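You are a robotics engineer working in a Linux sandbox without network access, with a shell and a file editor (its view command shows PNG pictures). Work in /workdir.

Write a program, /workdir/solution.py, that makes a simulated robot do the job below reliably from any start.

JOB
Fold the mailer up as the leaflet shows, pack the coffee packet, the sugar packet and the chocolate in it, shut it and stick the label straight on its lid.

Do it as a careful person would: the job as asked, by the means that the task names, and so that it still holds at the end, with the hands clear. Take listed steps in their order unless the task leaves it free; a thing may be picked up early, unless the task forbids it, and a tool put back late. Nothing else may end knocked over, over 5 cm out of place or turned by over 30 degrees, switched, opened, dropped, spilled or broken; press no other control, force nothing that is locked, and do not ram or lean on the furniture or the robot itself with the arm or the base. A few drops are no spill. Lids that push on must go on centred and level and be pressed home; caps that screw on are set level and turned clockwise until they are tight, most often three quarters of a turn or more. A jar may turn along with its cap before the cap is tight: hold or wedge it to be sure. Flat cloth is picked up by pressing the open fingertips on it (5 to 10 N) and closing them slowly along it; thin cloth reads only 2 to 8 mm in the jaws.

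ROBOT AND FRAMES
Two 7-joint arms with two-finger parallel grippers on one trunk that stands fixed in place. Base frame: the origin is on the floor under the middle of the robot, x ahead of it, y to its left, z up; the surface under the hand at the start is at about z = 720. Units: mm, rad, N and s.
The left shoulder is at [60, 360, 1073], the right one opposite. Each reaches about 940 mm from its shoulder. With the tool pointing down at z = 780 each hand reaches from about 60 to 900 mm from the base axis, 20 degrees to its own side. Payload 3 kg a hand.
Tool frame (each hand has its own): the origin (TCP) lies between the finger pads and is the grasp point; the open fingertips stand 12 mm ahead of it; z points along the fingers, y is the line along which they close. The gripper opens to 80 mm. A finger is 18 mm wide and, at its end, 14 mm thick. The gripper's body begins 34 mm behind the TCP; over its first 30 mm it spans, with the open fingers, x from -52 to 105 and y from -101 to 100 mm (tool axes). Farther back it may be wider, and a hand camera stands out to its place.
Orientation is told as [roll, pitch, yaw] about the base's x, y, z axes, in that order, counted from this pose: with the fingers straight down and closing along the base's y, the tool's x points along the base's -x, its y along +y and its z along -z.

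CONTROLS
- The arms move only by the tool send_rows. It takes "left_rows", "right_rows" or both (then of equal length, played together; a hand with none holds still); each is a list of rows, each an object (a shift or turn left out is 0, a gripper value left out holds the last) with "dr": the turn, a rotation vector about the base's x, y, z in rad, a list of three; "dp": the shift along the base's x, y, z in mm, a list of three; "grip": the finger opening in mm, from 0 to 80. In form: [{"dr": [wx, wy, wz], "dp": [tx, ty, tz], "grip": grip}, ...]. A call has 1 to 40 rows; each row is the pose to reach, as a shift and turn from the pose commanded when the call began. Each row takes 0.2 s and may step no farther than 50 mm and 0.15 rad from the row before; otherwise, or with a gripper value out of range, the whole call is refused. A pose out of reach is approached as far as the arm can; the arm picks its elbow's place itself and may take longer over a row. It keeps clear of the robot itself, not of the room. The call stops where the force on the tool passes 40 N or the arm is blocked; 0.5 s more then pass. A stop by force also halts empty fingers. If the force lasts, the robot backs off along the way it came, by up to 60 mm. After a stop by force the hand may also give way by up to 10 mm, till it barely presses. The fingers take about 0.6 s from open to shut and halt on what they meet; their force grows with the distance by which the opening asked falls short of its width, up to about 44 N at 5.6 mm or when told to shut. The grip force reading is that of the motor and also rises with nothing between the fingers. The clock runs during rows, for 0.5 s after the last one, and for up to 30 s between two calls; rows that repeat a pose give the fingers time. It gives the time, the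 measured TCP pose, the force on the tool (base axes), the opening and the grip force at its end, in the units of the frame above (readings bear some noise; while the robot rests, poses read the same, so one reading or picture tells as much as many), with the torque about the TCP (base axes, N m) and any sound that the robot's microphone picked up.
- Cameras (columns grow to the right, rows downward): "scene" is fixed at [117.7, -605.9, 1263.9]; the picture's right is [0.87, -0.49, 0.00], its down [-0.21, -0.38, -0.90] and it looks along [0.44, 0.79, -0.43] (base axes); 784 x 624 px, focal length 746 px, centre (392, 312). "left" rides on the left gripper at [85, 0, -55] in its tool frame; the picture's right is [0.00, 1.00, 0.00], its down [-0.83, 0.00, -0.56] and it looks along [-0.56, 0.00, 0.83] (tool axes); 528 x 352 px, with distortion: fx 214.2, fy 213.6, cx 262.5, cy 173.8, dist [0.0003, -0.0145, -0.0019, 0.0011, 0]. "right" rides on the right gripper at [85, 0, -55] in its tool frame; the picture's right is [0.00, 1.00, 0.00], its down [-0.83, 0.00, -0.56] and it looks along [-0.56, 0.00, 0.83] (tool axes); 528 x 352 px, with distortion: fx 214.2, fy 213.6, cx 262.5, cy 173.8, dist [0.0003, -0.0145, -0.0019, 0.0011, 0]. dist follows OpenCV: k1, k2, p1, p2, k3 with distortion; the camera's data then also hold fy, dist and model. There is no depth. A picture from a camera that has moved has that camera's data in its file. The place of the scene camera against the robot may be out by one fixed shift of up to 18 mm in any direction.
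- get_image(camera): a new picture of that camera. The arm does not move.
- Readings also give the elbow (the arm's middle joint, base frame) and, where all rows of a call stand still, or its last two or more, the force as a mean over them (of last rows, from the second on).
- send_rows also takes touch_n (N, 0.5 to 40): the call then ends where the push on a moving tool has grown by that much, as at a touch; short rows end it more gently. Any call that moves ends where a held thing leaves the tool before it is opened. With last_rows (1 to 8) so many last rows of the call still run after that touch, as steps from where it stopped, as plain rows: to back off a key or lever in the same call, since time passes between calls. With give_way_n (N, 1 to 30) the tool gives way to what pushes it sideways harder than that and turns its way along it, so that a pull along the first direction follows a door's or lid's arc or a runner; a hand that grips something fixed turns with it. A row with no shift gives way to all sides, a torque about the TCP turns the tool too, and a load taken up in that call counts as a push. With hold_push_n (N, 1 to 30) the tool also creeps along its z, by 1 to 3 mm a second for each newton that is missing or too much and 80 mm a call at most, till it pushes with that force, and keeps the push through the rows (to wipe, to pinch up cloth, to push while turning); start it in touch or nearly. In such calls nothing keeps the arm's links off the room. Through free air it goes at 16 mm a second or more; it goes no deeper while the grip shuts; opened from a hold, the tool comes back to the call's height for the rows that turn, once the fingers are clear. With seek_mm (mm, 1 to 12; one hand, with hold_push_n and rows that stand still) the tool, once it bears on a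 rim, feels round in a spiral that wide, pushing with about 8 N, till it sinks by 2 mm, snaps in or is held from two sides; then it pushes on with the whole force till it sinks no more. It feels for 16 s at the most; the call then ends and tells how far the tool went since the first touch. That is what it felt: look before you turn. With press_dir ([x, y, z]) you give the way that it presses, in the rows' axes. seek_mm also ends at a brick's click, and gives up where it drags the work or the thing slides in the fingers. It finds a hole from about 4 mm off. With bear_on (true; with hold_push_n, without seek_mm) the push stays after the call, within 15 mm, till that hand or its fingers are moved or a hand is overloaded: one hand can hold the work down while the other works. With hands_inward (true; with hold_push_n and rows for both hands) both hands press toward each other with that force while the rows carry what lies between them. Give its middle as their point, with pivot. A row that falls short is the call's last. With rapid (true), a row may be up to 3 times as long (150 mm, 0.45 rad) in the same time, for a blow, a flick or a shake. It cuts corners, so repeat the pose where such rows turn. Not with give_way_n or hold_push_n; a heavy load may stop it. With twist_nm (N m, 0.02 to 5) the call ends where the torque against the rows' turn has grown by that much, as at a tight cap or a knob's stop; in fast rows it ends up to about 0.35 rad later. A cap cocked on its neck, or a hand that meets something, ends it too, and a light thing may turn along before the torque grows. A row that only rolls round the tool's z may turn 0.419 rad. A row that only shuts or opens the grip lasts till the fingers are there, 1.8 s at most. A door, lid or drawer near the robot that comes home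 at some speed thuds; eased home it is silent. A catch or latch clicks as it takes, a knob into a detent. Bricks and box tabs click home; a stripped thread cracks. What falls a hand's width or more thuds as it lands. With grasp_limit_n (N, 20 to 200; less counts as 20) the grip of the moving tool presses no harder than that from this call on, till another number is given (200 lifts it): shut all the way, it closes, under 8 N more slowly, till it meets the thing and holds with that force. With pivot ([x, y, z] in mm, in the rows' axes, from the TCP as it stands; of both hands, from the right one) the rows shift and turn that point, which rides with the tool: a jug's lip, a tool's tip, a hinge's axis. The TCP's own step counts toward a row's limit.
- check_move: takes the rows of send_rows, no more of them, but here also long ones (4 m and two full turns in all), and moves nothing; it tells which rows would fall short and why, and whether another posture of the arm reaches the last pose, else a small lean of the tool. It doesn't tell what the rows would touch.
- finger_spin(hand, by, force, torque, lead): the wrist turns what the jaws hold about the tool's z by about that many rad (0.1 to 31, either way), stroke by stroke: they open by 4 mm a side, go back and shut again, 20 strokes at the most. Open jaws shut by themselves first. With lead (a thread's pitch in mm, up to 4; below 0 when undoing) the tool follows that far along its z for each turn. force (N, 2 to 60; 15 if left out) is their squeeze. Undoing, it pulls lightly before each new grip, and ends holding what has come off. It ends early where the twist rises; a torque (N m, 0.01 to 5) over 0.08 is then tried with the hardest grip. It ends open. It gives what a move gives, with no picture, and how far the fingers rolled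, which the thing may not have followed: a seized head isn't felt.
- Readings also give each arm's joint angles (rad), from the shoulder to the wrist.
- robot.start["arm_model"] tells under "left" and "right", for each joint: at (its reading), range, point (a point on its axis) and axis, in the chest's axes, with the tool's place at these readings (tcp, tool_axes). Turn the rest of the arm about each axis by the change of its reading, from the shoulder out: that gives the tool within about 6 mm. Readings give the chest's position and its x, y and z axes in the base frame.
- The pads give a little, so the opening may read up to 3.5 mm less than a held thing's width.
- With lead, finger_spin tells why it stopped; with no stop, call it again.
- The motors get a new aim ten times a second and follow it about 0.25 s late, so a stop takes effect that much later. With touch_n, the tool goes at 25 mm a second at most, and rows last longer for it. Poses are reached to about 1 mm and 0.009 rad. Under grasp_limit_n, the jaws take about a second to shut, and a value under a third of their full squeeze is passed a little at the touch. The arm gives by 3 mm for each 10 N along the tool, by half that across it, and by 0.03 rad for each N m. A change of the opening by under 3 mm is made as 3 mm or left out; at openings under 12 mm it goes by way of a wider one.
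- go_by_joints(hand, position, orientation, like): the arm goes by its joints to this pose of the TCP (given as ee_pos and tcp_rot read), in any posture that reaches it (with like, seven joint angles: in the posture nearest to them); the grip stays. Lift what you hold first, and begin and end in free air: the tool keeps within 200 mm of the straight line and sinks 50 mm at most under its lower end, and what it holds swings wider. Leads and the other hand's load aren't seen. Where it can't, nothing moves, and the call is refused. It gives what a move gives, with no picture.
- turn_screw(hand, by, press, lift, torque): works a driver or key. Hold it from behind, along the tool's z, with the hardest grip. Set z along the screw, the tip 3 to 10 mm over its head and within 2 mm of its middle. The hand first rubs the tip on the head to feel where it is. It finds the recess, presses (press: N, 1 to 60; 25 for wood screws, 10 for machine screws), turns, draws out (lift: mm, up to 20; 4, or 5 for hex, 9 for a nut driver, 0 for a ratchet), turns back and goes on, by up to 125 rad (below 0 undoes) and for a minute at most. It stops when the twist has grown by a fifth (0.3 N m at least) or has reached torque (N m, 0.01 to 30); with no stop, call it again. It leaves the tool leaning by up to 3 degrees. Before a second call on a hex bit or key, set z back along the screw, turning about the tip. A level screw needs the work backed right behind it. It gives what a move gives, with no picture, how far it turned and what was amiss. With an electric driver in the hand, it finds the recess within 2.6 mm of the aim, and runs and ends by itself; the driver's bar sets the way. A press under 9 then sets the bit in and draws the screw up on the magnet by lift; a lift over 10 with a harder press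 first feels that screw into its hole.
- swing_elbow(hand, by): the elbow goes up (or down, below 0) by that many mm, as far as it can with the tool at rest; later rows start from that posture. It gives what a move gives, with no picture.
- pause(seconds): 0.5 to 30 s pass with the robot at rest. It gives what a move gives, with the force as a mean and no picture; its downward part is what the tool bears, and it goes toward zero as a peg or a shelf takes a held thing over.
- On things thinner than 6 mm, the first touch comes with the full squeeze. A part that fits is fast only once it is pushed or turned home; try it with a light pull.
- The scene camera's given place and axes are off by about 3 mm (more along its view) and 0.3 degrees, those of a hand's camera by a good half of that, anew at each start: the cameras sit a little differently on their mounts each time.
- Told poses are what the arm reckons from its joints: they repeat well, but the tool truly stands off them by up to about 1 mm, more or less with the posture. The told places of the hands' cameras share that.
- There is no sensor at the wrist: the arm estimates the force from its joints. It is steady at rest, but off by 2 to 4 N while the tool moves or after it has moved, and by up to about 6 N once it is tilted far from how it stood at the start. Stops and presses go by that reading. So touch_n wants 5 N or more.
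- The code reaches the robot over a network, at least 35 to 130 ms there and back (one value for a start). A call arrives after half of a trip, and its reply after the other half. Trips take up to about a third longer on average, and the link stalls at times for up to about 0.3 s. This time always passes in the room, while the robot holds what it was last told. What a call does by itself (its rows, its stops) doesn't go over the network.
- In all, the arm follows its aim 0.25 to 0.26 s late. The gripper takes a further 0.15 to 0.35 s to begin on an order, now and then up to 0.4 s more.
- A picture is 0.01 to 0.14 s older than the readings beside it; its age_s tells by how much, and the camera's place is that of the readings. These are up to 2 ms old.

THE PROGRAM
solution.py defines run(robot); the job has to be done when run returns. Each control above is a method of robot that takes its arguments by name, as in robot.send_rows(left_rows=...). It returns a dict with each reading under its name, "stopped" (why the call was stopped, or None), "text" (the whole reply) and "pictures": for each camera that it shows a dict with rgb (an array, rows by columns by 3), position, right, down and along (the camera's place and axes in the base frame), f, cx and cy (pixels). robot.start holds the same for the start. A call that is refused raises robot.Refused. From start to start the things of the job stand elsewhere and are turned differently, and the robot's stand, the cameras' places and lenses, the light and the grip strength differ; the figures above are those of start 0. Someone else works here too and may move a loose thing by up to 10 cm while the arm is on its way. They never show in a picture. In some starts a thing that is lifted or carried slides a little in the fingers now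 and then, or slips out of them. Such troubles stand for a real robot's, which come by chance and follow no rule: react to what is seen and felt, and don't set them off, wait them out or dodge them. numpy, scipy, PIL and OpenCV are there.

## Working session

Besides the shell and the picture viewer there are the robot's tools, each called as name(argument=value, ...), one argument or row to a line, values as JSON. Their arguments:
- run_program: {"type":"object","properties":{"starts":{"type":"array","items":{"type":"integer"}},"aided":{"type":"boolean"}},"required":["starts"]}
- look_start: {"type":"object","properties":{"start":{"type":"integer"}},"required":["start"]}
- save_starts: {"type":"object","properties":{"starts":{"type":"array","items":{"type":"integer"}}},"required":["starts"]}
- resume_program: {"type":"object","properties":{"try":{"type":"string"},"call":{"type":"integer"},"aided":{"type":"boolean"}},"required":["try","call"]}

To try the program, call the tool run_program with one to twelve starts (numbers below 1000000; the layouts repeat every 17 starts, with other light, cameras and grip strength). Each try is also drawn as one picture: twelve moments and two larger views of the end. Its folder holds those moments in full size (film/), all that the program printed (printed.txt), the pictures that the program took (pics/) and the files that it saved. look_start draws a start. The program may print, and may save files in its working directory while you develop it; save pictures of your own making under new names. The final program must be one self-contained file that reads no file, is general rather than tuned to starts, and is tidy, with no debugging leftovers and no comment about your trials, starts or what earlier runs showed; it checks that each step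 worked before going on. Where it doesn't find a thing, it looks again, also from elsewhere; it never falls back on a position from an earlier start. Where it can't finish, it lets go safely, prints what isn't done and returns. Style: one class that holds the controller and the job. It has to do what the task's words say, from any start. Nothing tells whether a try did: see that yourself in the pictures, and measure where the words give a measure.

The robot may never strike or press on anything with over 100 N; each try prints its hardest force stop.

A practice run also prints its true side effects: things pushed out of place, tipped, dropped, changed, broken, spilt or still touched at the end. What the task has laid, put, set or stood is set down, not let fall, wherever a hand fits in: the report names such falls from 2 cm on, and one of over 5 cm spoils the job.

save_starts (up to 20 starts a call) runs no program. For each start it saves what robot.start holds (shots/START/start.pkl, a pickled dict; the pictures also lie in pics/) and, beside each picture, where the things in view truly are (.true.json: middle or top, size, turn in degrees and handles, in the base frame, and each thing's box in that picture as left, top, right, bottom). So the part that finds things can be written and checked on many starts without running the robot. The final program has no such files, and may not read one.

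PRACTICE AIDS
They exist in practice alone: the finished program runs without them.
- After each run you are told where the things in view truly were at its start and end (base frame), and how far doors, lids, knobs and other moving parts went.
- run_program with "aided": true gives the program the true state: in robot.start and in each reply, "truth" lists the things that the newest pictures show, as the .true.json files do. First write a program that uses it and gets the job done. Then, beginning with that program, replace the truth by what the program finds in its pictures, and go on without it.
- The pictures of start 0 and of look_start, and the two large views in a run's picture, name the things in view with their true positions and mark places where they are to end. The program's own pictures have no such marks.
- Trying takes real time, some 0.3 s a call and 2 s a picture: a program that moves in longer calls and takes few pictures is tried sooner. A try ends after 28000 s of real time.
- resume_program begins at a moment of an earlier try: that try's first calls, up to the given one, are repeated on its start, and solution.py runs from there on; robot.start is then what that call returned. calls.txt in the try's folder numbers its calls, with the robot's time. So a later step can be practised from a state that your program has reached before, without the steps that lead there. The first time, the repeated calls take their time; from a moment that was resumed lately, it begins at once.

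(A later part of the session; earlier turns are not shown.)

```bash
cd /workdir/fin; sed -n 1,420p d_job.py
```

```text
class MailerJob:
    """The robot's controller and the steps of the job. A step that goes wrong raises RuntimeError."""

    def __init__(self, robot):
        self.robot = robot
        self.state = robot.start
        self.arms = robot.start.get('arm_model')
        self.aim = {hand: self.pose(hand) for hand in HANDS}
        self.mounting = {hand: np.zeros(6) for hand in HANDS}
        self.loaded = set()  # hands that grip or press the mailer
        self.holder = None  # the hand that keeps it still while the other works
        self.carrier = None  # the hand that carries a packet
        self.place = np.array([450.0, 0, -90])  # the mailer's x, y and yaw
        self.shape = dict.fromkeys([*PANELS, 'lift'], 0)  # the angles of its creases
        self.clicks = 0  # how many have been heard
        self.edge = None  # x of the table's front edge
        self.obstacles = {}

    # ------------------------------------------------------------ controller

    def pose(self, hand):
        axes = Rotation.from_euler('xyz', self.state[f'{hand}_tcp_rot']).as_matrix() @ DOWN
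        return np.array(self.state[f'{hand}_ee_pos'], float), axes, self.width(hand)

    def width(self, hand):
        return self.state[f'{hand}_gripper_width']

    def support(self, hand):
        return self.state[f'{hand}_contact_force'][2]

    def in_base(self, hand, pose, place=None):
        frame = on_table(self.place if place is None else place)
        position, axes, opening = mirrored(pose, hand)
        return placed(position, frame), frame[0] @ axes, opening

    def row(self, hand, pose):
        position, axes, _ = self.aim[hand]
        row = {'dp': (pose[0] - position).tolist(), 'dr': Rotation.from_matrix(pose[1] @ axes.T).as_rotvec().tolist()}
        return row if pose[2] is None else {**row, 'grip': float(np.clip(pose[2], 0, 80))}

    def send(self, paths, resumes=2, **options):
        """Play lists of base-frame poses, one a row. A loaded hand keeps its aim, and so its push."""
        paths = {**{hand: [opened(self.aim[hand], None)] for hand in self.loaded}, **paths}
        count = max(map(len, paths.values()))
        paths = {hand: path + path[-1:] * (count - len(path)) for hand, path in paths.items()}
        still = {hand for hand in paths if np.array_equal(paths[hand][-1][0], self.aim[hand][0])}
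        for first in range(0, count, 40):
            part = {hand: path[first:first + 40] for hand, path in paths.items()}
            rows = {f'{hand}_rows': [self.row(hand, pose) for pose in part[hand]] for hand in part}
            self.state = self.robot.send_rows(**rows, **options)
            self.aim.update({hand: part[hand][-1] for hand in part})
            self.clicks += self.state['text'].count('click')
            stopped, short = self.state['stopped'], 'out of reach' in self.state['text']
            if stopped or short:
                break
        for hand in paths:
            if hand not in self.loaded or stopped:
                self.aim[hand] = self.pose(hand)
        if stopped and 'as much as' not in stopped:
            where = re.search(r'row (\d+) \((\w+) hand', stopped)
            harmless = set(HANDS) - {self.holder, self.carrier} if 'left the tool' in stopped else self.loaded & still
            if not (resumes and where and where[2] in harmless):
                raise RuntimeError(stopped)
            done = min(count, first + int(where[1])) - 1
            self.send({hand: self.rows_through(hand, paths[hand][done:], 45) for hand in paths}, resumes - 1, **options)
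        elif short and max(np.linalg.norm(self.pose(hand)[0] - paths[hand][-1][0]) for hand in paths) > 15:
            raise RuntimeError('a pose is out of reach')

    def rows_through(self, hand, poses, step):
        rows = [self.aim[hand]]
        for pose in poses:
            rows += rows_between(hand, rows[-1], pose, step)
        return rows[1:]

    def travel(self, hand, *poses, step=45, **options):
        """Go through poses of the base frame, by at most `step` mm a row."""
        self.send({hand: self.rows_through(hand, poses, step)}, **options)

    def travel_both(self, **poses):
        self.send({hand: self.rows_through(hand, poses[hand], 45) for hand in poses})

    def move(self, hand, *poses, **options):
        """Go through poses of the mailer frame."""
        self.travel(hand, *[self.in_base(hand, pose) for pose in poses], **options)

    def outlook(self, hand):
        """Where a free hand waits, with its camera on the mailer."""
        return self.in_base(hand, VIEW, (max(self.place[0], 430), self.place[1], -90))

    def withdraw(self, hand, *poses):
        """Go through poses of the mailer frame and on to the outlook."""
        self.travel(hand, *[self.in_base(hand, pose) for pose in poses], self.outlook(hand))

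    def grip(self, hand, opening, **options):
        self.travel(hand, *[opened(self.aim[hand], opening)] * 3, **options)

    def seize(self, hand, name, thinnest, thickest, force=200):
        """Shut the jaws and make sure that the thing is between them."""
        self.grip(hand, 0, grasp_limit_n=force)
        if not thinnest <= self.width(hand) <= thickest:
            raise RuntimeError(f'the jaws missed the {name}')

    def wait(self, seconds):
        self.send({hand: [opened(self.aim[hand], None)] * int(5 * seconds) for hand in HANDS})

    def tidy_arm(self, hand):
        """Bring the arm into a posture with room in every joint, the tool staying where it is."""
        position, axes, _ = self.aim[hand]
        now = np.array(self.state[f'{hand}_joint angles'])
        change = posture(self.arms[hand], hand, position - self.state['chest position'], axes, now) - now
        orientation = Rotation.from_matrix(axes @ DOWN).as_euler('xyz')
        for share in np.linspace(0, 1, int(np.abs(change).max() / 0.6 + 0.6) + 1)[1:]:
            try:
                self.state = self.robot.go_by_joints(hand=hand, position=position.tolist(), orientation=orientation.tolist(),
                                                     like=(now + share * change).tolist())
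            except self.robot.Refused:
                break
            self.aim[hand] = self.pose(hand)

    def approach(self, hand, far, near, pose):
        """Reach a pose by way of two others, the last stretch slowly."""
        self.move(hand, far)
        self.tidy_arm(hand)
        self.move(hand, near)
        self.move(hand, pose, step=15)

    def bear(self, hand, force):
        """Push a hand down until it presses that much harder, and leave it loaded."""
        wanted = self.support(hand) + force
        self.loaded.add(hand)
        for _ in range(7):
            missing = wanted - self.support(hand)
            if missing < 3:
                break
            self.travel(hand, opened(shifted(self.aim[hand], 0, 0, -min(5, missing / 3)), None), step=2)

    def press(self, hand, x, y, axes, opening=80, force=10):
        """Hold the flat card down with the fingertips."""
        pose = np.array([x, y, 10.0]), axes, opening
        self.move(hand, shifted(pose, 0, 0, 80))
        self.tidy_arm(hand)
        self.move(hand, shifted(pose, 0, 0, 16))
        self.move(hand, pose, step=2, touch_n=8)
        self.bear(hand, force)

    def release(self, hand, *way):
        """Open a loaded hand, lift it and go on through poses of the mailer frame to the outlook."""
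        self.grip(hand, max(50, self.width(hand)))
        self.travel(hand, opened(shifted(self.aim[hand], 0, 0, 65), None))
        self.loaded.discard(hand)
        self.holder = None if self.holder == hand else self.holder
        self.aim[hand] = self.pose(hand)
        self.withdraw(hand, *way)

    def back_off(self, hand):
        """Set down what the hand carries, let go and leave for the outlook."""
        self.loaded.discard(hand)
        self.aim[hand] = self.pose(hand)
        if self.carrier == hand and self.state[f'{hand}_gripper_force'] > 8:
            drop = self.aim[hand][0][2] - TABLE - 20
            self.travel(hand, opened(shifted(self.aim[hand], 0, 0, -drop), None), step=5, touch_n=8)
        self.carrier = None if self.carrier == hand else self.carrier
        self.holder = None if self.holder == hand else self.holder
        if self.aim[hand][0][2] < TABLE + 280:
            self.grip(hand, min(80, self.width(hand) + 25))
            clear = opened(backed(self.aim[hand], 50), None)
            self.travel(hand, clear, shifted(clear, 0, 0, max(0, TABLE + 300 - clear[0][2])), step=15)
        self.tidy_arm(hand)
        self.withdraw(hand)

    def attempt(self, step, check, *arguments, tries=3):
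        """Do a step until its check passes."""
        for tries_left in reversed(range(tries)):
            try:
                step(*arguments)
                trouble = 'it did not stay as it should'
            except RuntimeError as error:
                trouble = str(error)
                for hand in sorted(HANDS, key=lambda hand: hand == self.holder):
                    if hand != self.holder or self.width(hand) < 0.8:
                        self.back_off(hand)
            if check(*arguments):
                return
            if not tries_left:
                raise RuntimeError(trouble)

    # ------------------------------------------------------------ looking

    def picture(self, hand):
        return remounted(prepared(self.robot.get_image(camera=hand)['pictures'][hand]), self.mounting[hand])

    def match(self, guesses, hands):
        """Fit the mailer to pictures from where the hands are.

        A guess gives (expected angle, spread) for creases that may have moved; the best one wins."""
        pictures = [self.picture(hand) for hand in hands]
        ranges = [(10, 2)] if self.holder else [(35, 6)] if self.loaded else [(35, 6), (150, 44)]
        fits = []
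        for limits in ranges:
            fits += [fit_mailer(pictures, self.place, self.shape, guess, *limits) for guess in guesses]
            _, share, place, shape = max(fits, key=lambda fit: fit[0])
            if share > 0.7:
                break
        if share < 0.45:
            return None
        self.place, self.shape = place, shape
        if len(hands) == 1 and shape['front'] > 45:  # from one side, a standing box looks a little too near
            self.place[1] += 2 * SIDE[hands[0]]
        return pictures

    def look(self, *guesses, hands=None):
        """Find the mailer from the outlooks, or else from near them."""
        hands = hands or [hand for hand in HANDS if hand not in self.loaded]
        for offset in (None, (-30, 0, 40), (50, 0, 20)):
            for hand in hands:
                if offset:
                    self.travel(hand, shifted(self.outlook(hand), *offset))
                self.tidy_arm(hand)
            pictures = self.match(guesses, hands)
            if pictures:
                return pictures
        raise RuntimeError('the mailer is not to be seen')

    def near(self, spread, *names):
        """A guess that these creases are much as they were."""
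        return {name: (self.shape[name], spread) for name in names}

    def find(self, name):
        """Middle of the top and yaw of a packet or the label, looked for from where the hand is and then from elsewhere."""
        hand, level, clarity = ('right', FEEDER, 0.45) if name == 'label' else ('left', BOARD, 0.3)
        for offset in (None, (0, 0, 30), (-100, 0, 30), (-50, 150 * SIDE[hand], 30), (120, 0, 30)):
            if offset:
                self.travel(hand, shifted(self.aim[hand], 0, 0, max(0, TABLE + 300 - self.aim[hand][0][2])),
                            shifted(SURVEY[hand], *offset))
            picture = self.picture(hand)
            fit = fit_block(picture, name, SIZES[name], level)
            if name in PACKETS and self.obstacles and distances([(*fit[1][:2], TABLE)], *self.obstacles['board'])[0] > 0:
                fit = fit_block(picture, name, SIZES[name], 0)
            if fit[0] > clarity:
                return fit[1:]
        raise RuntimeError(f'the {name} is not to be seen')

    def home_in(self, hand, name, hover):
        """Follow a thing until it is where the hand hovers; `hover` gives that pose for its middle and yaw."""
        self.travel(hand, SURVEY[hand])
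        middle, yaw = self.find(name)
        for _ in range(4):
            self.travel(hand, hover(middle, yaw))
            self.tidy_arm(hand)
            last, (middle, yaw) = middle, self.find(name)
            if np.linalg.norm(middle - last) < 15:
                return middle, yaw
        raise RuntimeError(f'the {name} does not keep still')

    def survey(self):
        """Find the mailer, the cameras' true mounting, the table's edge and what stands in the way."""
        self.travel_both(**{hand: [SURVEY[hand]] for hand in HANDS})
        views = [(hand, self.picture(hand)) for hand in HANDS]
        self.place = search_places([picture for _, picture in views], self.place, self.shape, 150, 50)
        things = {name: self.find(name) for name in SIZES}
        self.obstacles = blocks_in_the_way(things, right_end(views[1][1], things['label'][0][1] - 110))
        self.travel_both(**{hand: [self.outlook(hand)] for hand in HANDS})
        pictures = self.look({})
        self.edge = front_edge(pictures)
        self.mounting = mounting_errors(views + list(zip(HANDS, pictures)), self.place)
        self.look({})

    # ------------------------------------------------------------ moving and holding the mailer

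    def best_place(self, work, places, home):
        """The place that leaves a footprint room, as near to a home place as may be."""
        places = np.array(places, float)
        costs = np.abs(places - home) @ (0.1, 0.04, 0.5)
        best, best_score = None, -np.inf
        for k in np.argsort(costs):
            if ROOM - costs[k] < best_score:
                break
            score = min(ROOM, clearance(work, places[k], self.obstacles)) - costs[k]
            if score > best_score:
                best, best_score = places[k], score
        return best

    def station(self, work):
        """A place for the mailer that is handy for both arms and leaves a footprint room."""
        places = [(x, y, yaw) for x in np.arange(max(380, self.edge + 90), 521, 10) for y in range(-160, 161, 10)
                  for yaw in range(-105, -74, 5)]
        return self.best_place(work, places, (470, self.place[1] / 2, -90))

    def room_for(self, hand, *poses):
        """The footprint of a hand in these poses while the other holds the front wall."""
        holding = [on_front_wall(), shifted(on_front_wall(), 10, 0, 60)]
        return footprint({**self.shape, **UPRIGHT}, **{hand: poses, OTHER[hand]: holding})

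    def ear_room(self, hand):
        back = sweep(lambda ear: behind_back_ear(ear, 85), -24, 100, 25)
        front = sweep(behind_front_ear, -16, 40, 25)
        return self.room_for(hand, *back, backed(back[0], 60), *front, backed(front[0], 65))

    def flap_room(self, hand):
        return self.room_for(hand, shifted(beside_flap(0), 24, 0, 3), *sweep(under_flap, 24, 50),
                             shifted(under_flap(35), 60, 0, 25), astride_side_wall(110, 36, 96, 28))

    def drag(self, work, ahead, leeway, slack):
        """Slide the blank under both hands to within `slack` of a place, so far ahead, that leaves a footprint room."""
        xs = [x for x in ahead + np.arange(-leeway, leeway + 1, 10) if x > self.edge + 70]
        goal = self.best_place(work, [(x, y, -90) for x in xs for y in range(-130, 131, 10)], (ahead, self.place[1], -90))
        for _ in range(9):
            if np.all(np.abs(goal - self.place) < slack):
                return
            for hand in HANDS:
                self.press(hand, 160, np.interp(self.shape['back'], (50, 80), (30, 0)), leaning(camera=-90), opening=0, force=0)
            for hand in HANDS:
                self.bear(hand, 9)
            way = 1.05 * (goal - self.place)
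            length = np.linalg.norm(way[:2]) + 2.8 * abs(way[2])
            places = self.place + np.linspace(0, min(1, 200 / length), int(min(200, length) / 6) + 2)[1:, None] * way
            axes, origin = on_table(self.place)
            poses = {hand: mirrored(((self.aim[hand][0] - origin) @ axes, axes.T @ self.aim[hand][1], None), hand) for hand in HANDS}
            self.send({hand: [self.in_base(hand, poses[hand], place) for place in places] for hand in HANDS})
            self.place = places[-1]
            self.loaded.clear()
            self.travel_both(**{hand: [shifted(self.aim[hand], 0, 0, 60), self.outlook(hand)] for hand in HANDS})
            self.look(self.near(8, 'back'))
        raise RuntimeError('the blank does not follow the hands')

    def take_front_wall(self, hand, station):
        """Grip the front wall as it stands, raise it and bring the base down under it at a station."""
        tilt, wall, lift, start = self.shape['base'], self.shape['front'], self.shape['lift'], self.place
        slope = max(tilt + wall, 72)
        pose = on_front_wall(tilt, wall, lift)[0], on_front_wall(0, slope)[1], 70
        self.approach(hand, shifted(pose, 0, 0, 70), shifted(pose, 0, 0, 60), pose)
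        self.seize(hand, 'front wall', 0.8, 7)

        def lowering(share):
            pose = on_front_wall(tilt * share, 90 + (slope - tilt - 90) * share, np.interp(share, (0, 0.3, 1), (5, 2, lift)))
            return self.in_base(hand, pose, start + (station - start) * np.interp(share, (0.1, 0.8), (1, 0)))
        self.travel(hand, *map(lowering, np.linspace(1, 0, 25)))
        self.place = station
        self.shape.update(UPRIGHT)

    def hold(self, hand, work, station=None):
        """Have a hand hold the mailer down by its front wall, where a footprint has room."""
        if station is None:
            station = self.station(work)
            enough = min(ROOM, clearance(work, station, self.obstacles)) - 5
            if self.holder and clearance(work, self.place, self.obstacles) > enough:
                station = self.place
        if not self.holder:
            self.take_front_wall(hand, station)
        elif self.holder != hand:
            pose = on_front_wall(opening=50)
            self.approach(hand, shifted(pose, 110, 0, 110), shifted(pose, 10, 0, 60), pose)
            self.seize(hand, 'front wall', 0.8, 7)
            self.loaded.add(hand)
            self.release(self.holder, shifted(pose, 150, 0, 130))
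        self.holder = hand
        self.loaded.add(hand)
        self.move(hand, on_front_wall(lift=5), step=15)
        self.place = station
        self.move(hand, on_front_wall(lift=5), step=15)
        self.move(hand, on_front_wall(lift=-8), step=2, touch_n=6)
        self.bear(hand, 13)
        self.withdraw(OTHER[hand])

    def steady(self, hand):
        """Have a hand keep the box still by its side wall."""
        if self.holder == hand:
            return
        pose = on_side_wall(50)
        self.approach(hand, shifted(pose, 110, -20, 130), shifted(pose, 0, -15, 50), pose)
        self.seize(hand, 'side wall', 5, 15, force=20)
        self.loaded.add(hand)
        if self.holder:
            self.let_go_of_side_wall()
        self.holder = hand

    def let_go_of_side_wall(self):
        hand, self.holder = self.holder, None
        self.grip(hand, 50)
        self.loaded.discard(hand)
        self.withdraw(hand, shifted(on_side_wall(50), 0, -15, 50), shifted(on_side_wall(50), 150, -10, 130))

    # ------------------------------------------------------------ front and back walls

    def get_under_wing(self):
        """Rock the blank on the table's edge, so that the lid rises and comes down on the left fingers."""
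        work = footprint({}, left=[shifted(under_wing(22), 60, 0, 10)] + sweep(under_wing, 22, 60),
                         right=[shifted(ROCKING, 0, 0, 55), shifted(ON_BASE, 0, 0, 60)])
        self.drag(work, self.edge + 91.5, 0, (5, 15, 3))
        start = shifted(under_wing(22), 0, -10, 0)
        self.move('left', (np.array([260, 200, 200]), pointing((-0.8, 0, -0.6), -Y), 0), shifted(start, 70, 0, 90))
        self.tidy_arm('left')
        self.move('right', shifted(ROCKING, 0, 0, 55), shifted(ROCKING, 0, 0, 11))
        self.move('right', shifted(ROCKING, 0, 0, -0.6 * (129 + self.edge - self.place[0])), step=3)
        self.move('left', shifted(start, 60, 0, 10))
        self.move('left', start, step=15)
        self.move('right', shifted(ROCKING, 0, 0, 15), step=3)
        self.move('right', shifted(ROCKING, 0, 0, 55))
        self.move('right', shifted(ON_BASE, 0, 0, 70))
        self.tidy_arm('right')
        self.move('right', shifted(ON_BASE, 0, 0, 32))
        self.loaded.add('right')
        self.move('right', ON_BASE, step=2.5)
        self.place = self.place - (10, 2, 0)
        if not self.match([{'back': (21, 8), 'lid': (8, 5), 'left wing': (15, 10)}], ['left']) or self.shape['back'] < 13:
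            raise RuntimeError('the fingers missed the lid')

    def start_back_crease(self):
        """Lift the lid off the left fingers' resting place to upright, so that it stays half raised."""
        self.get_under_wing()
        axes, origin = on_table(self.place)
        corner = (self.aim['left'][0] + self.aim['left'][1] @ (FINGER_CORNER * (1, -1, 1)) - origin) @ axes
        turned, shift = panel_frames(self.shape)['left wing']
        contact = ((corner - shift) @ turned)[:2] * (-1, 1)
        if contact[0] > 140 or not 195 < contact[1] < 248:
            raise RuntimeError('the wing lies badly on the fingers')

        def lifting(back):
```

```bash
cd /workdir/fin; sed -n 421,840p d_job.py
```

```text
            return under_wing(back, contact + np.interp(back, (22, 100), (0, 1)) * np.array([1, 4]))
        self.move('left', *sweep(lifting, 25, 100, 5))
        self.wait(10)
        self.withdraw('left', *sweep(lifting, 100, 32, 5), shifted(lifting(32), 60, 0, 5), shifted(lifting(32), 120, 15, 60))
        self.release('right')

    def lid_is_raised(self):
        self.look({'back': (30, 34), 'lid': (2, 8), 'left wing': (6, 12)})
        return self.shape['back'] > 33

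    def raise_back_wall(self):
        """Lift lid and back wall past upright, then crease the wall with the other hand."""
        work = footprint(self.shape, left=sweep(under_wing, 33, 137), right=[upright(238, 10, 14)])
        self.drag(work, 435, 50, (25, 15, 4))
        start = under_wing(self.shape['back'] - 10)
        self.approach('left', shifted(start, 120, 15, 60), shifted(start, 70, 10, 20), start)
        bent = {'back': (132, 15), 'lid': (5, 10), 'left wing': (8, 10), 'left back ear': (-5, 10), 'right back ear': (-3, 10)}
        self.press('right', 238, 10, leaning(), force=18)
        self.move('left', *sweep(under_wing, self.shape['back'] - 5, 137, 5))
        self.release('right')
        before = self.place
        self.look(bent, hands=['right'])
        if np.any(np.abs(self.place - before) > (25, 25, 8)):
            raise RuntimeError('the blank slid under the hand')
        start = behind_back_wall(125)
        self.move('right', shifted(start, 130, 30, 90), shifted(start, 0, 15, 60), start)
        self.move('right', behind_back_wall(161), step=2)
        self.loaded.add('right')
        self.wait(15)
        self.move('right', start, step=4)
        self.loaded.discard('right')
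        self.withdraw('right', shifted(start, 0, 15, 60), shifted(start, 190, 0, 90))
        self.look(bent, hands=['right'])
        self.press('right', 238, 10, leaning(), force=18)
        self.withdraw('left', *sweep(under_wing, 137, 72, 5), shifted(under_wing(72), 120, 15, 60))
        self.release('right')
        self.shape['back'] = 88

    def back_wall_stands(self):
        self.look({**self.near(50, 'back'), **self.near(10, 'lid', 'left wing', 'left back ear', 'right back ear')})
        return self.shape['back'] > 70

    def tip_blank(self):
        """Push the lid over until the blank lies on it and the front wall stands in the air."""
        start = self.shape['back'] - self.shape['base'] + 0.7 * self.shape['lid'] + 15
        self.move('left', shifted(before_lid(start), 20, 0, 55), before_lid(start))
        self.withdraw('left', *sweep(before_lid, start, 18, 4), upright(150, 250, 300, 0, 0))

    def blank_is_tipped(self):
        tipped = self.shape['back'] - 16
        self.shape.update({'left back ear': -2, 'right back ear': -5})
        self.look({'base': (tipped, 25), 'back': (tipped, 25), 'lift': (1, 3), 'lid': (0, 8)})
        return self.shape['base'] > 45

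    def raise_front_wall(self):
        hand = 'right' if self.place[1] > 0 else 'left'
        self.hold(hand, self.ear_room(OTHER[hand]))

    def front_wall_stands(self):
        if self.holder:
            self.look({'back': (72, 25), **self.near(8, 'lid', 'left wing', 'left back ear', 'right back ear')})
        else:
            self.look({**self.near(90, 'base'), **self.near(25, 'back'), 'front': (30, 50), 'lift': (1, 3)})
        return self.holder is not None

    # ------------------------------------------------------------ ears

    def prepare(self, hand, work):
        """Let the other hand hold the mailer where this one has room, and look at it."""
        self.hold(OTHER[hand], work)
        self.look({**self.near(12, 'back'), **self.near(6, 'lid', f'{hand} wing', f'{hand} back ear', f'{hand} front ear')})

    def turn_wing_back(self, hand):
        """Bend a wing out of the way of the work in front of it."""
        self.prepare(hand, self.ear_room(hand))
        back, wing = self.shape['back'], min(0, self.shape[f'{hand} wing'])
        pose = on_wing(back, wing, 80)
        self.approach(hand, shifted(backed(pose, 60), 40, 0, 20), backed(pose, 60), pose)
        self.grip(hand, 5)
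        self.move(hand, *sweep(lambda b: on_wing(b, wing), back, 86, 4), *sweep(lambda w: on_wing(86, w), wing, -100))
        self.wait(8)
        self.move(hand, *sweep(lambda w: on_wing(86, w), -100, -56))
        self.grip(hand, 40)
        clear = backed(on_wing(86, -56, 40), 60)
        self.withdraw(hand, clear, shifted(clear, 80, -60, 30))

    def wing_is_back(self, hand):
        self.look({'back': (80, 20), 'lid': (0, 8), f'{hand} wing': (-40, 50), **self.near(8, f'{hand} back ear')})
        return self.shape[f'{hand} wing'] < -35

    def fold_ears(self, hand):
        """Push the back ear and the front ear well past square, so that they spring back to about square."""
        for name, behind in ((f'{hand} back ear', lambda ear: behind_back_ear(ear, self.shape['back'])),
                             (f'{hand} front ear', behind_front_ear)):
            if self.shape[name] < EAR_ANGLE:
                first = self.shape[name] - 16
                near = backed(behind(first), 65)
                self.approach(hand, shifted(near, 0, 60, 90), near, behind(first))
                self.move(hand, *sweep(behind, first, 145))
                self.wait(10)
                self.move(hand, *sweep(behind, 145, 68), shifted(behind(68), 40, -10, 90))
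        self.withdraw(hand)

    def ears_are_folded(self, hand):
        ears = {f'{hand} back ear': (60, 70), f'{hand} front ear': (60, 70)}
        self.look({'back': (76, 18), 'lid': (0, 6), **ears})
        return min(self.shape[name] for name in ears) > EAR_ANGLE

    # ------------------------------------------------------------ side walls

    def raise_flap(self, hand):
        """Tilt the mailer back so that the flat side flap comes down on the fingers, and crease the flap."""
        holder = OTHER[hand]
        self.prepare(hand, self.flap_room(hand))
        lift = max(-2, self.pose(holder)[0][2] - TABLE - on_front_wall()[0][2])
        self.move(holder, *sweep(lambda tilt: on_front_wall(tilt, lift=lift), 0, 30, 4.5))
        pose = beside_flap(lift)
        self.approach(hand, shifted(pose, 50, 0, 120), shifted(pose, 30, 0, 60), shifted(pose, 24, 0, 3))
        self.move(hand, pose, step=15)
        self.move(holder, *sweep(lambda tilt: on_front_wall(tilt, lift=lift + 1), 30, 0, 4.5))
        self.bear(holder, 15)
        self.move(hand, *sweep(under_flap, 24, 98, 6))
        self.wait(3)
        self.withdraw(hand, *sweep(under_flap, 98, 35, 6), shifted(under_flap(35), 60, 0, 25), shifted(under_flap(35), 70, 0, 150))

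    def flap_is_up(self, hand):
        self.look({f'{hand} outer wall': (36, 40), f'{hand} wall top': (4, 8), f'{hand} inner wall': (2, 6),
                   **self.near(15, 'back'), **self.near(6, 'lid', f'{hand} back ear', f'{hand} front ear')})
        return self.shape[f'{hand} outer wall'] > 28

    def stand_back_wall_up(self, hand):
        first = self.shape['back'] - 12
        self.withdraw(hand, shifted(behind_tuck(first), 200, 0, 50), behind_tuck(first), *sweep(behind_tuck, first, 88, 4),
                      *[behind_tuck(88)] * 2, *sweep(behind_tuck, 88, 72, 6), shifted(behind_tuck(72), 0, 0, 50),
                      shifted(behind_tuck(72), 220, -80, 50))

    def back_wall_is_square(self, hand):
        self.look({'back': (82, 14), 'lid': (0, 6), **self.near(8, f'{hand} outer wall', f'{hand} back ear')})
        return self.shape['back'] > 80

    def straddle_side_wall(self, hand):
        """Roll the flap over the ears and come down astride it; one that has been rolled before is taken from above."""
        first = self.shape[f'{hand} outer wall'] - 11
        far = shifted(under_flap(first), 70, 0, 150)
        if self.shape[f'{hand} inner wall'] < 14:
            self.approach(hand, far, shifted(under_flap(first), 60, 0, 20), under_flap(first))
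            self.move(hand, *sweep(under_flap, first, 88, 6))
            way = [from_side(118, 115, 50, 0, 0), *sweep(over_side_wall, 0, 60, 5)]
        else:
            way = sweep(lambda x: astride_side_wall(x, np.interp(x, (110, 135), (62, 46)), 50, 80), 180, 112, 5)
            self.approach(hand, far, shifted(way[0], 70, 0, 40), way[0])
        self.move(hand, *way, *sweep(lambda pitch: astride_side_wall(110.5, 62, pitch, 54), 52, 90, 5.5),
                  *sweep(lambda z: astride_side_wall(110.5, z, 90, np.interp(z, (36, 62), (42, 54))), 62, 36, 4))

    def pinch_side_wall(self, hand):
        """Shut the jaws on the rolled wall, rocking them where its tabs catch on the base."""
        for _ in range(3):
            self.move(hand, *[astride_side_wall(110, 36, pitch, 28) for pitch in (92, 94, 96)], grasp_limit_n=200)
            self.move(hand, *[astride_side_wall(109.5, 36, 96, 18, 0)] * 5)
            for pitch in (90, 84, 80):
                self.move(hand, *[astride_side_wall(109.5, 36, pitch, max(10, self.width(hand) - 2), 0)] * 2)
                if self.width(hand) < 11:
                    return
            self.grip(hand, 28)

    def roll_side_wall(self, hand):
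        """Roll the flap over the ears, pinch it flat and push it down until its tabs click."""
        if self.shape['back'] < 85:
            self.attempt(self.stand_back_wall_up, self.back_wall_is_square, hand)
        self.straddle_side_wall(hand)
        self.loaded.add(hand)
        clicks = self.clicks
        self.pinch_side_wall(hand)
        for z in (36, 33, 30, 28, 26, 24, 22):
            if self.clicks > clicks or self.support(hand) > 28:
                break
            self.move(hand, *[opened(astride_side_wall(109.3, z, 90, 10), None)] * 2, grasp_limit_n=20)
        eased = opened(astride_side_wall(109.3, 35, 90, 10), None)
        self.move(hand, eased, eased)
        self.release(hand, shifted(eased, 100, 0, 110))

    def side_wall_is_locked(self, hand):
        names = [f'{hand} {part}' for part in ('outer wall', 'wall top', 'inner wall', 'back ear', 'front ear')]
        locked = dict(zip(names, ((90, 4), (75, 4), (105, 4), (90, 2), (90, 2))))
        sprung = dict(zip(names, ((48, 14), (38, 4), (45, 45), (82, 8), (86, 4))))
        self.look(*[{'back': (86, 8), 'lid': (0, 6), **guess} for guess in (locked, sprung)])
        return self.shape[names[0]] > 80

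    def fold_side_walls(self):
        for hand in ('right', 'left'):
            self.attempt(self.raise_flap, self.flap_is_up, hand)
            self.attempt(self.roll_side_wall, self.side_wall_is_locked, hand)
            self.shape[f'{hand} outer wall'] = 90

    def leave_open_box(self):
        """Put the box in front of both arms and let go of it."""
        work = footprint(self.shape)
        self.hold(self.holder, work, self.best_place(work, [(470, y, -90) for y in range(-100, 101, 10)], (470, 0, -90)))
        self.release(self.holder, shifted(on_front_wall(opening=50), 150, 0, 130))
        self.look(self.near(6, 'back', 'lid', 'left wing', 'right wing'))

    # ------------------------------------------------------------ packing

    def pull_clear(self, middle):
        """Drag a packet under the fingertips toward the free table on the left of the box."""
        way = (self.in_base('left', BESIDE_BOX)[0] - middle) * (1, 1, 0)
        left = -on_table(self.place)[0] @ X
        pose = middle + TIP * Z, pointing(-Z - left / 4, left), 16
        self.travel('left', shifted(self.aim['left'], 0, 0, 50), shifted(pose, 0, 0, 80))
        self.travel('left', shifted(pose, 0, 0, -12), step=4, touch_n=6)
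        self.bear('left', 5)
        self.travel('left', opened(shifted(self.aim['left'], *way * min(1, 110 / np.linalg.norm(way))), None), step=10)
        self.loaded.discard('left')
        self.travel('left', shifted(self.aim['left'], 0, 0, 100))

    def pick_up(self, name):
        """Take a packet by its long sides; one that has fallen on its edge is taken by its faces."""
        _, width, height = SIZES[name]

        def gripping(middle, yaw, up=70, opening=80):
            along = turn(wrapped(yaw - 163, 180) * Z + 163 * Z) @ X
            return middle + 8 * along + (TIP - PINCH + up) * Z, pointing(-Z, along), opening
        found = self.home_in('left', name, gripping)
        pose = gripping(*found, 0, width + 12)
        if distances(hand_points(pose), self.place, BOX).min() > 5:
            self.travel('left', *[shifted(pose, 0, 0, 45)] * 3)
            self.travel('left', pose, step=5, touch_n=8)
        if self.aim['left'][0][2] > pose[0][2] + 5:
            self.pull_clear(found[0])
            raise RuntimeError(f'the {name} lies too close to something')
        self.seize('left', name, height - 5, width + 4, force=20)
        self.carrier = 'left'
        self.travel('left', gripping(*found, 110, None))

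    def put_in_box(self, name):
        (_, width, height), (x, lean) = SIZES[name], PACKETS[name]
        self.pick_up(name)
        reach = TIP + height - PINCH  # from the TCP down to the packet's underside
        z = 8 + reach * cos(lean) + width / 2 * sin(abs(lean)) if lean else 43.5
        pose = np.array([x + reach * sin(lean), -4, z]), leaning(lean, 0, -90), None
        self.move('left', (BESIDE_BOX[0], pose[1], None))
        self.look(self.near(6, 'back', 'lid'), hands=['right'])
        self.move('left', shifted(pose, 0, -8, 125 - z), shifted(pose, 0, 0, 50))
        self.move('left', pose, step=5, touch_n=8)
        self.grip('left', self.width('left') + 7)
        self.carrier = None
        self.move('left', opened(shifted(pose, 0, -8, 125 - z), None))

    def is_packed(self, name):
        self.move('left', upright(0, -25, 160, -90))
        picture = self.picture('left')
        self.move('left', shifted(BESIDE_BOX, 0, 0, 30))
        inside = placed(box_points([(-96, 96), (-65, 65), (22, 22)], 3), on_table(self.place))
        share = sample(likeness(picture, name), project(picture, inside)[None]).mean()
        return share * 192 * 130 > 0.3 * SIZES[name][0] * SIZES[name][1]

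    def pack(self, name):
        self.attempt(self.put_in_box, self.is_packed, name, tries=8)

    # ------------------------------------------------------------ shutting

    def fold_wing(self, hand):
        self.steady(OTHER[hand])
        first = self.shape[f'{hand} wing'] - 13
        start = behind_wing(first)
        self.approach(hand, shifted(start, 110, -60, 110), shifted(start, 20, 10, 70), start)
        self.move(hand, *sweep(behind_wing, first, 148))
        self.wait(10)
        self.withdraw(hand, *sweep(behind_wing, 148, 65), shifted(behind_wing(65), 60, -30, 70))

    def wing_is_in(self, hand):
        self.look({f'{hand} wing': (30, 90), 'back': (90, 4), 'lid': (0, 10)})
        return self.shape[f'{hand} wing'] > 78

    def fold_tuck(self):
        self.steady('left')
        lid, first = self.shape['lid'] + self.shape['back'] - 90, max(0, self.shape['tuck'])
        pose = on_tuck(first, lid, 50)
        self.approach('right', shifted(backed(pose, 60), 160, -60, 0), backed(pose, 60), pose)
        self.seize('right', 'tuck flap', 0.8, 7)
        self.move('right', *sweep(lambda tuck: on_tuck(tuck, np.interp(tuck, (first, 100), (lid, -10))), first, 114, 7))
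        self.wait(8)
        self.move('right', *sweep(lambda tuck: on_tuck(tuck, np.interp(tuck, (70, 114), (0, -10))), 114, 70, 7))
        self.grip('right', 40)
        self.move('right', backed(on_tuck(70, 0, 40), 55))
        self.let_go_of_side_wall()

    def tuck_is_bent(self):
        self.look({'tuck': (45, 55), 'back': (90, 4), 'lid': (0, 12)}, hands=['left'])
        return self.shape['tuck'] > 50

    def swing_lid_down(self):
        """Take the lid by the tuck's crease, bend the tuck in and lead it down behind the front wall."""
        lid, tuck = self.shape['lid'] + self.shape['back'] - 90, self.shape['tuck']
        bending = [(0, tuck - 8, 48, -25, 20), (6, 95, 42, -25, 8), (10, 112, 38, -28, 0)]
        pressing = [(0, 68, 23, 46), (4, 70, 10, 80), (10, 88, 0, 80)]
        start = astride_tuck(lid, *blend(bending, 0))
        self.move('right', backed(start, 50))
        self.move('right', start, step=15)
        self.move('right', *[astride_tuck(lid, *blend(bending, k)) for k in range(11)],
                  *sweep(lambda angle: astride_tuck(angle, 112, 38, np.interp(angle, (0, 68), (-28, -45))), lid, 68, 4),
                  *[on_lid(*blend(pressing, k)) for k in range(11)])

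    def close_lid(self):
        if self.shape['lid'] < 45:
            self.swing_lid_down()
        else:
            self.move('right', shifted(on_lid(88), 0, 0, 120), shifted(on_lid(self.shape['lid']), 0, 0, 10))
        self.move('right', on_lid(92), step=1, touch_n=10)
        self.wait(8)
        self.move('right', shifted(on_lid(90), 0, 0, 30), step=10)
        self.withdraw('right', shifted(on_lid(90), 0, 0, 120))

    def lid_is_shut(self):
        self.shape.update({'back': 90, 'tuck': 90, 'left wing': 90, 'right wing': 90})
        self.look({'lid': (90, 4)}, {'lid': (60, 24)})
        return self.shape['lid'] > 81

    def shut(self):
        self.withdraw('left')
        self.look(self.near(8, 'back', 'lid', 'left wing', 'right wing'))
        for hand in HANDS:
            self.attempt(self.fold_wing, self.wing_is_in, hand)
        self.attempt(self.fold_tuck, self.tuck_is_bent)
        self.attempt(self.close_lid, self.lid_is_shut)

    # ------------------------------------------------------------ labelling

    def peel_label(self):
        """Take the label by the end that stands out from the feeder and peel it off."""
        def at_label(middle, yaw, ahead=-70, up=90, opening=80):
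            axes = turn(wrapped(yaw + 90, 180) * Z - 90 * Z)
            return middle + axes @ (0, ahead, up), axes @ LABEL_AXES, opening
        found = self.home_in('right', 'label', at_label)
        self.travel('right', *[at_label(*found, -88, 9, 30)] * 3)
        self.travel('right', at_label(*found, -48, 9, 30), step=10)
        self.grip('right', 0, grasp_limit_n=200)
        self.travel('right', *[at_label(*found, ahead, up, 0) for ahead, up in ((-46, 27), (-38, 52), (-23, 82), (-23, 122))], step=5)

    def lay_label(self):
        """Set the label's far end on the lid, lower the rest and slide the jaws off it."""
        self.peel_label()
        before = self.place
        self.look({}, hands=['left'])
        if np.all(np.abs(self.place - before) < (10, 10, 3)):
            self.place = before
        self.move('right', holding_label(52, up=50))
        self.move('right', holding_label(52, up=8), step=10)
        self.move('right', holding_label(52, up=-2), holding_label(40, 96), holding_label(28, 95), holding_label(16, 95),
                  holding_label(8, 94.5), step=4)
        loose = opened(shifted(holding_label(8, 94.5), *7 * LABEL_AXES[:, 1] * np.sign(LABEL_AXES[2, 1])), 14)
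        self.move('right', *[loose] * 6)
        self.move('right', shifted(loose, 0, -30, 0), step=2)
        self.withdraw('right', shifted(loose, 0, -50, 80))

    def label_on_lid(self):
        """The label's X, Y and skew on the lid, if it lies there."""
        fits = [fit_block(picture, 'label', SIZES['label'], LID) for picture in self.look({})]
        axes, origin = on_table(self.place)
        found = [(*((middle - origin) @ axes)[:2], wrapped(yaw - self.place[2], 180)) for clarity, middle, yaw in fits if clarity > 0.3]
        found = [place for place in found if abs(place[0]) < 100 and abs(place[1]) < 60]
        return tuple(np.mean(found, 0)) if found else None

    def stick_label(self):
        """Lay the label on the lid and dab it down from its far end to its near end."""
        self.attempt(self.lay_label, self.label_on_lid)
        x, y, skew = self.label_on_lid()
        for along in (45, 15, -15, -45):
            pose = upright(x, y + along, LID + 2 + TIP, -90, 36)
            self.move('right', shifted(pose, 0, 0, 40), shifted(pose, 0, 0, 8))
            self.move('right', shifted(pose, 0, 0, -4), step=2, touch_n=6)
            self.move('right', shifted(pose, 0, 0, 15))
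        self.withdraw('right', shifted(pose, 0, 0, 100))
        if abs(skew) > 8 or not self.lid_is_shut():
            raise RuntimeError('the label is askew or the lid has come up')

    # ------------------------------------------------------------ the job

    def raise_back(self):
        self.attempt(self.start_back_crease, self.lid_is_raised)
        self.attempt(self.raise_back_wall, self.back_wall_stands)

    def raise_front(self):
        self.attempt(self.tip_blank, self.blank_is_tipped)
        self.attempt(self.raise_front_wall, self.front_wall_stands)

    def turn_ears_in(self):
        for hand in (OTHER[self.holder], self.holder):
            self.attempt(self.turn_wing_back, self.wing_is_back, hand)
            self.attempt(self.fold_ears, self.ears_are_folded, hand)

    def steps(self):
        """(what it does, method, arguments) for each step in its order."""
        return [('find the things', self.survey),
                ('raise the back wall', self.raise_back),
                ('raise the front wall', self.raise_front),
                ('turn the ears in', self.turn_ears_in),
                ('fold the side walls', self.fold_side_walls),
                ('set the box down', self.leave_open_box),
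                *[(f'pack the {name}', self.pack, name) for name in PACKETS],
                ('shut the lid', self.shut),
                ('stick the label on', self.stick_label)]

    def run(self):
        steps = self.steps()
        for k, (_, method, *arguments) in enumerate(steps):
            try:
                method(*arguments)
            except (RuntimeError, self.robot.Refused) as error:
                self.let_go()
                print(f'Stopped: {error}. Not done: {", ".join(step[0] for step in steps[k:])}.')
                return
        print('The mailer is folded, packed, shut and labelled.')

    def let_go(self):
        for hand in sorted(HANDS, key=lambda hand: hand == self.holder):
            try:
                self.back_off(hand)
            except (RuntimeError, self.robot.Refused) as error:
                print(f'The {hand} hand could not get clear: {error}.')
```

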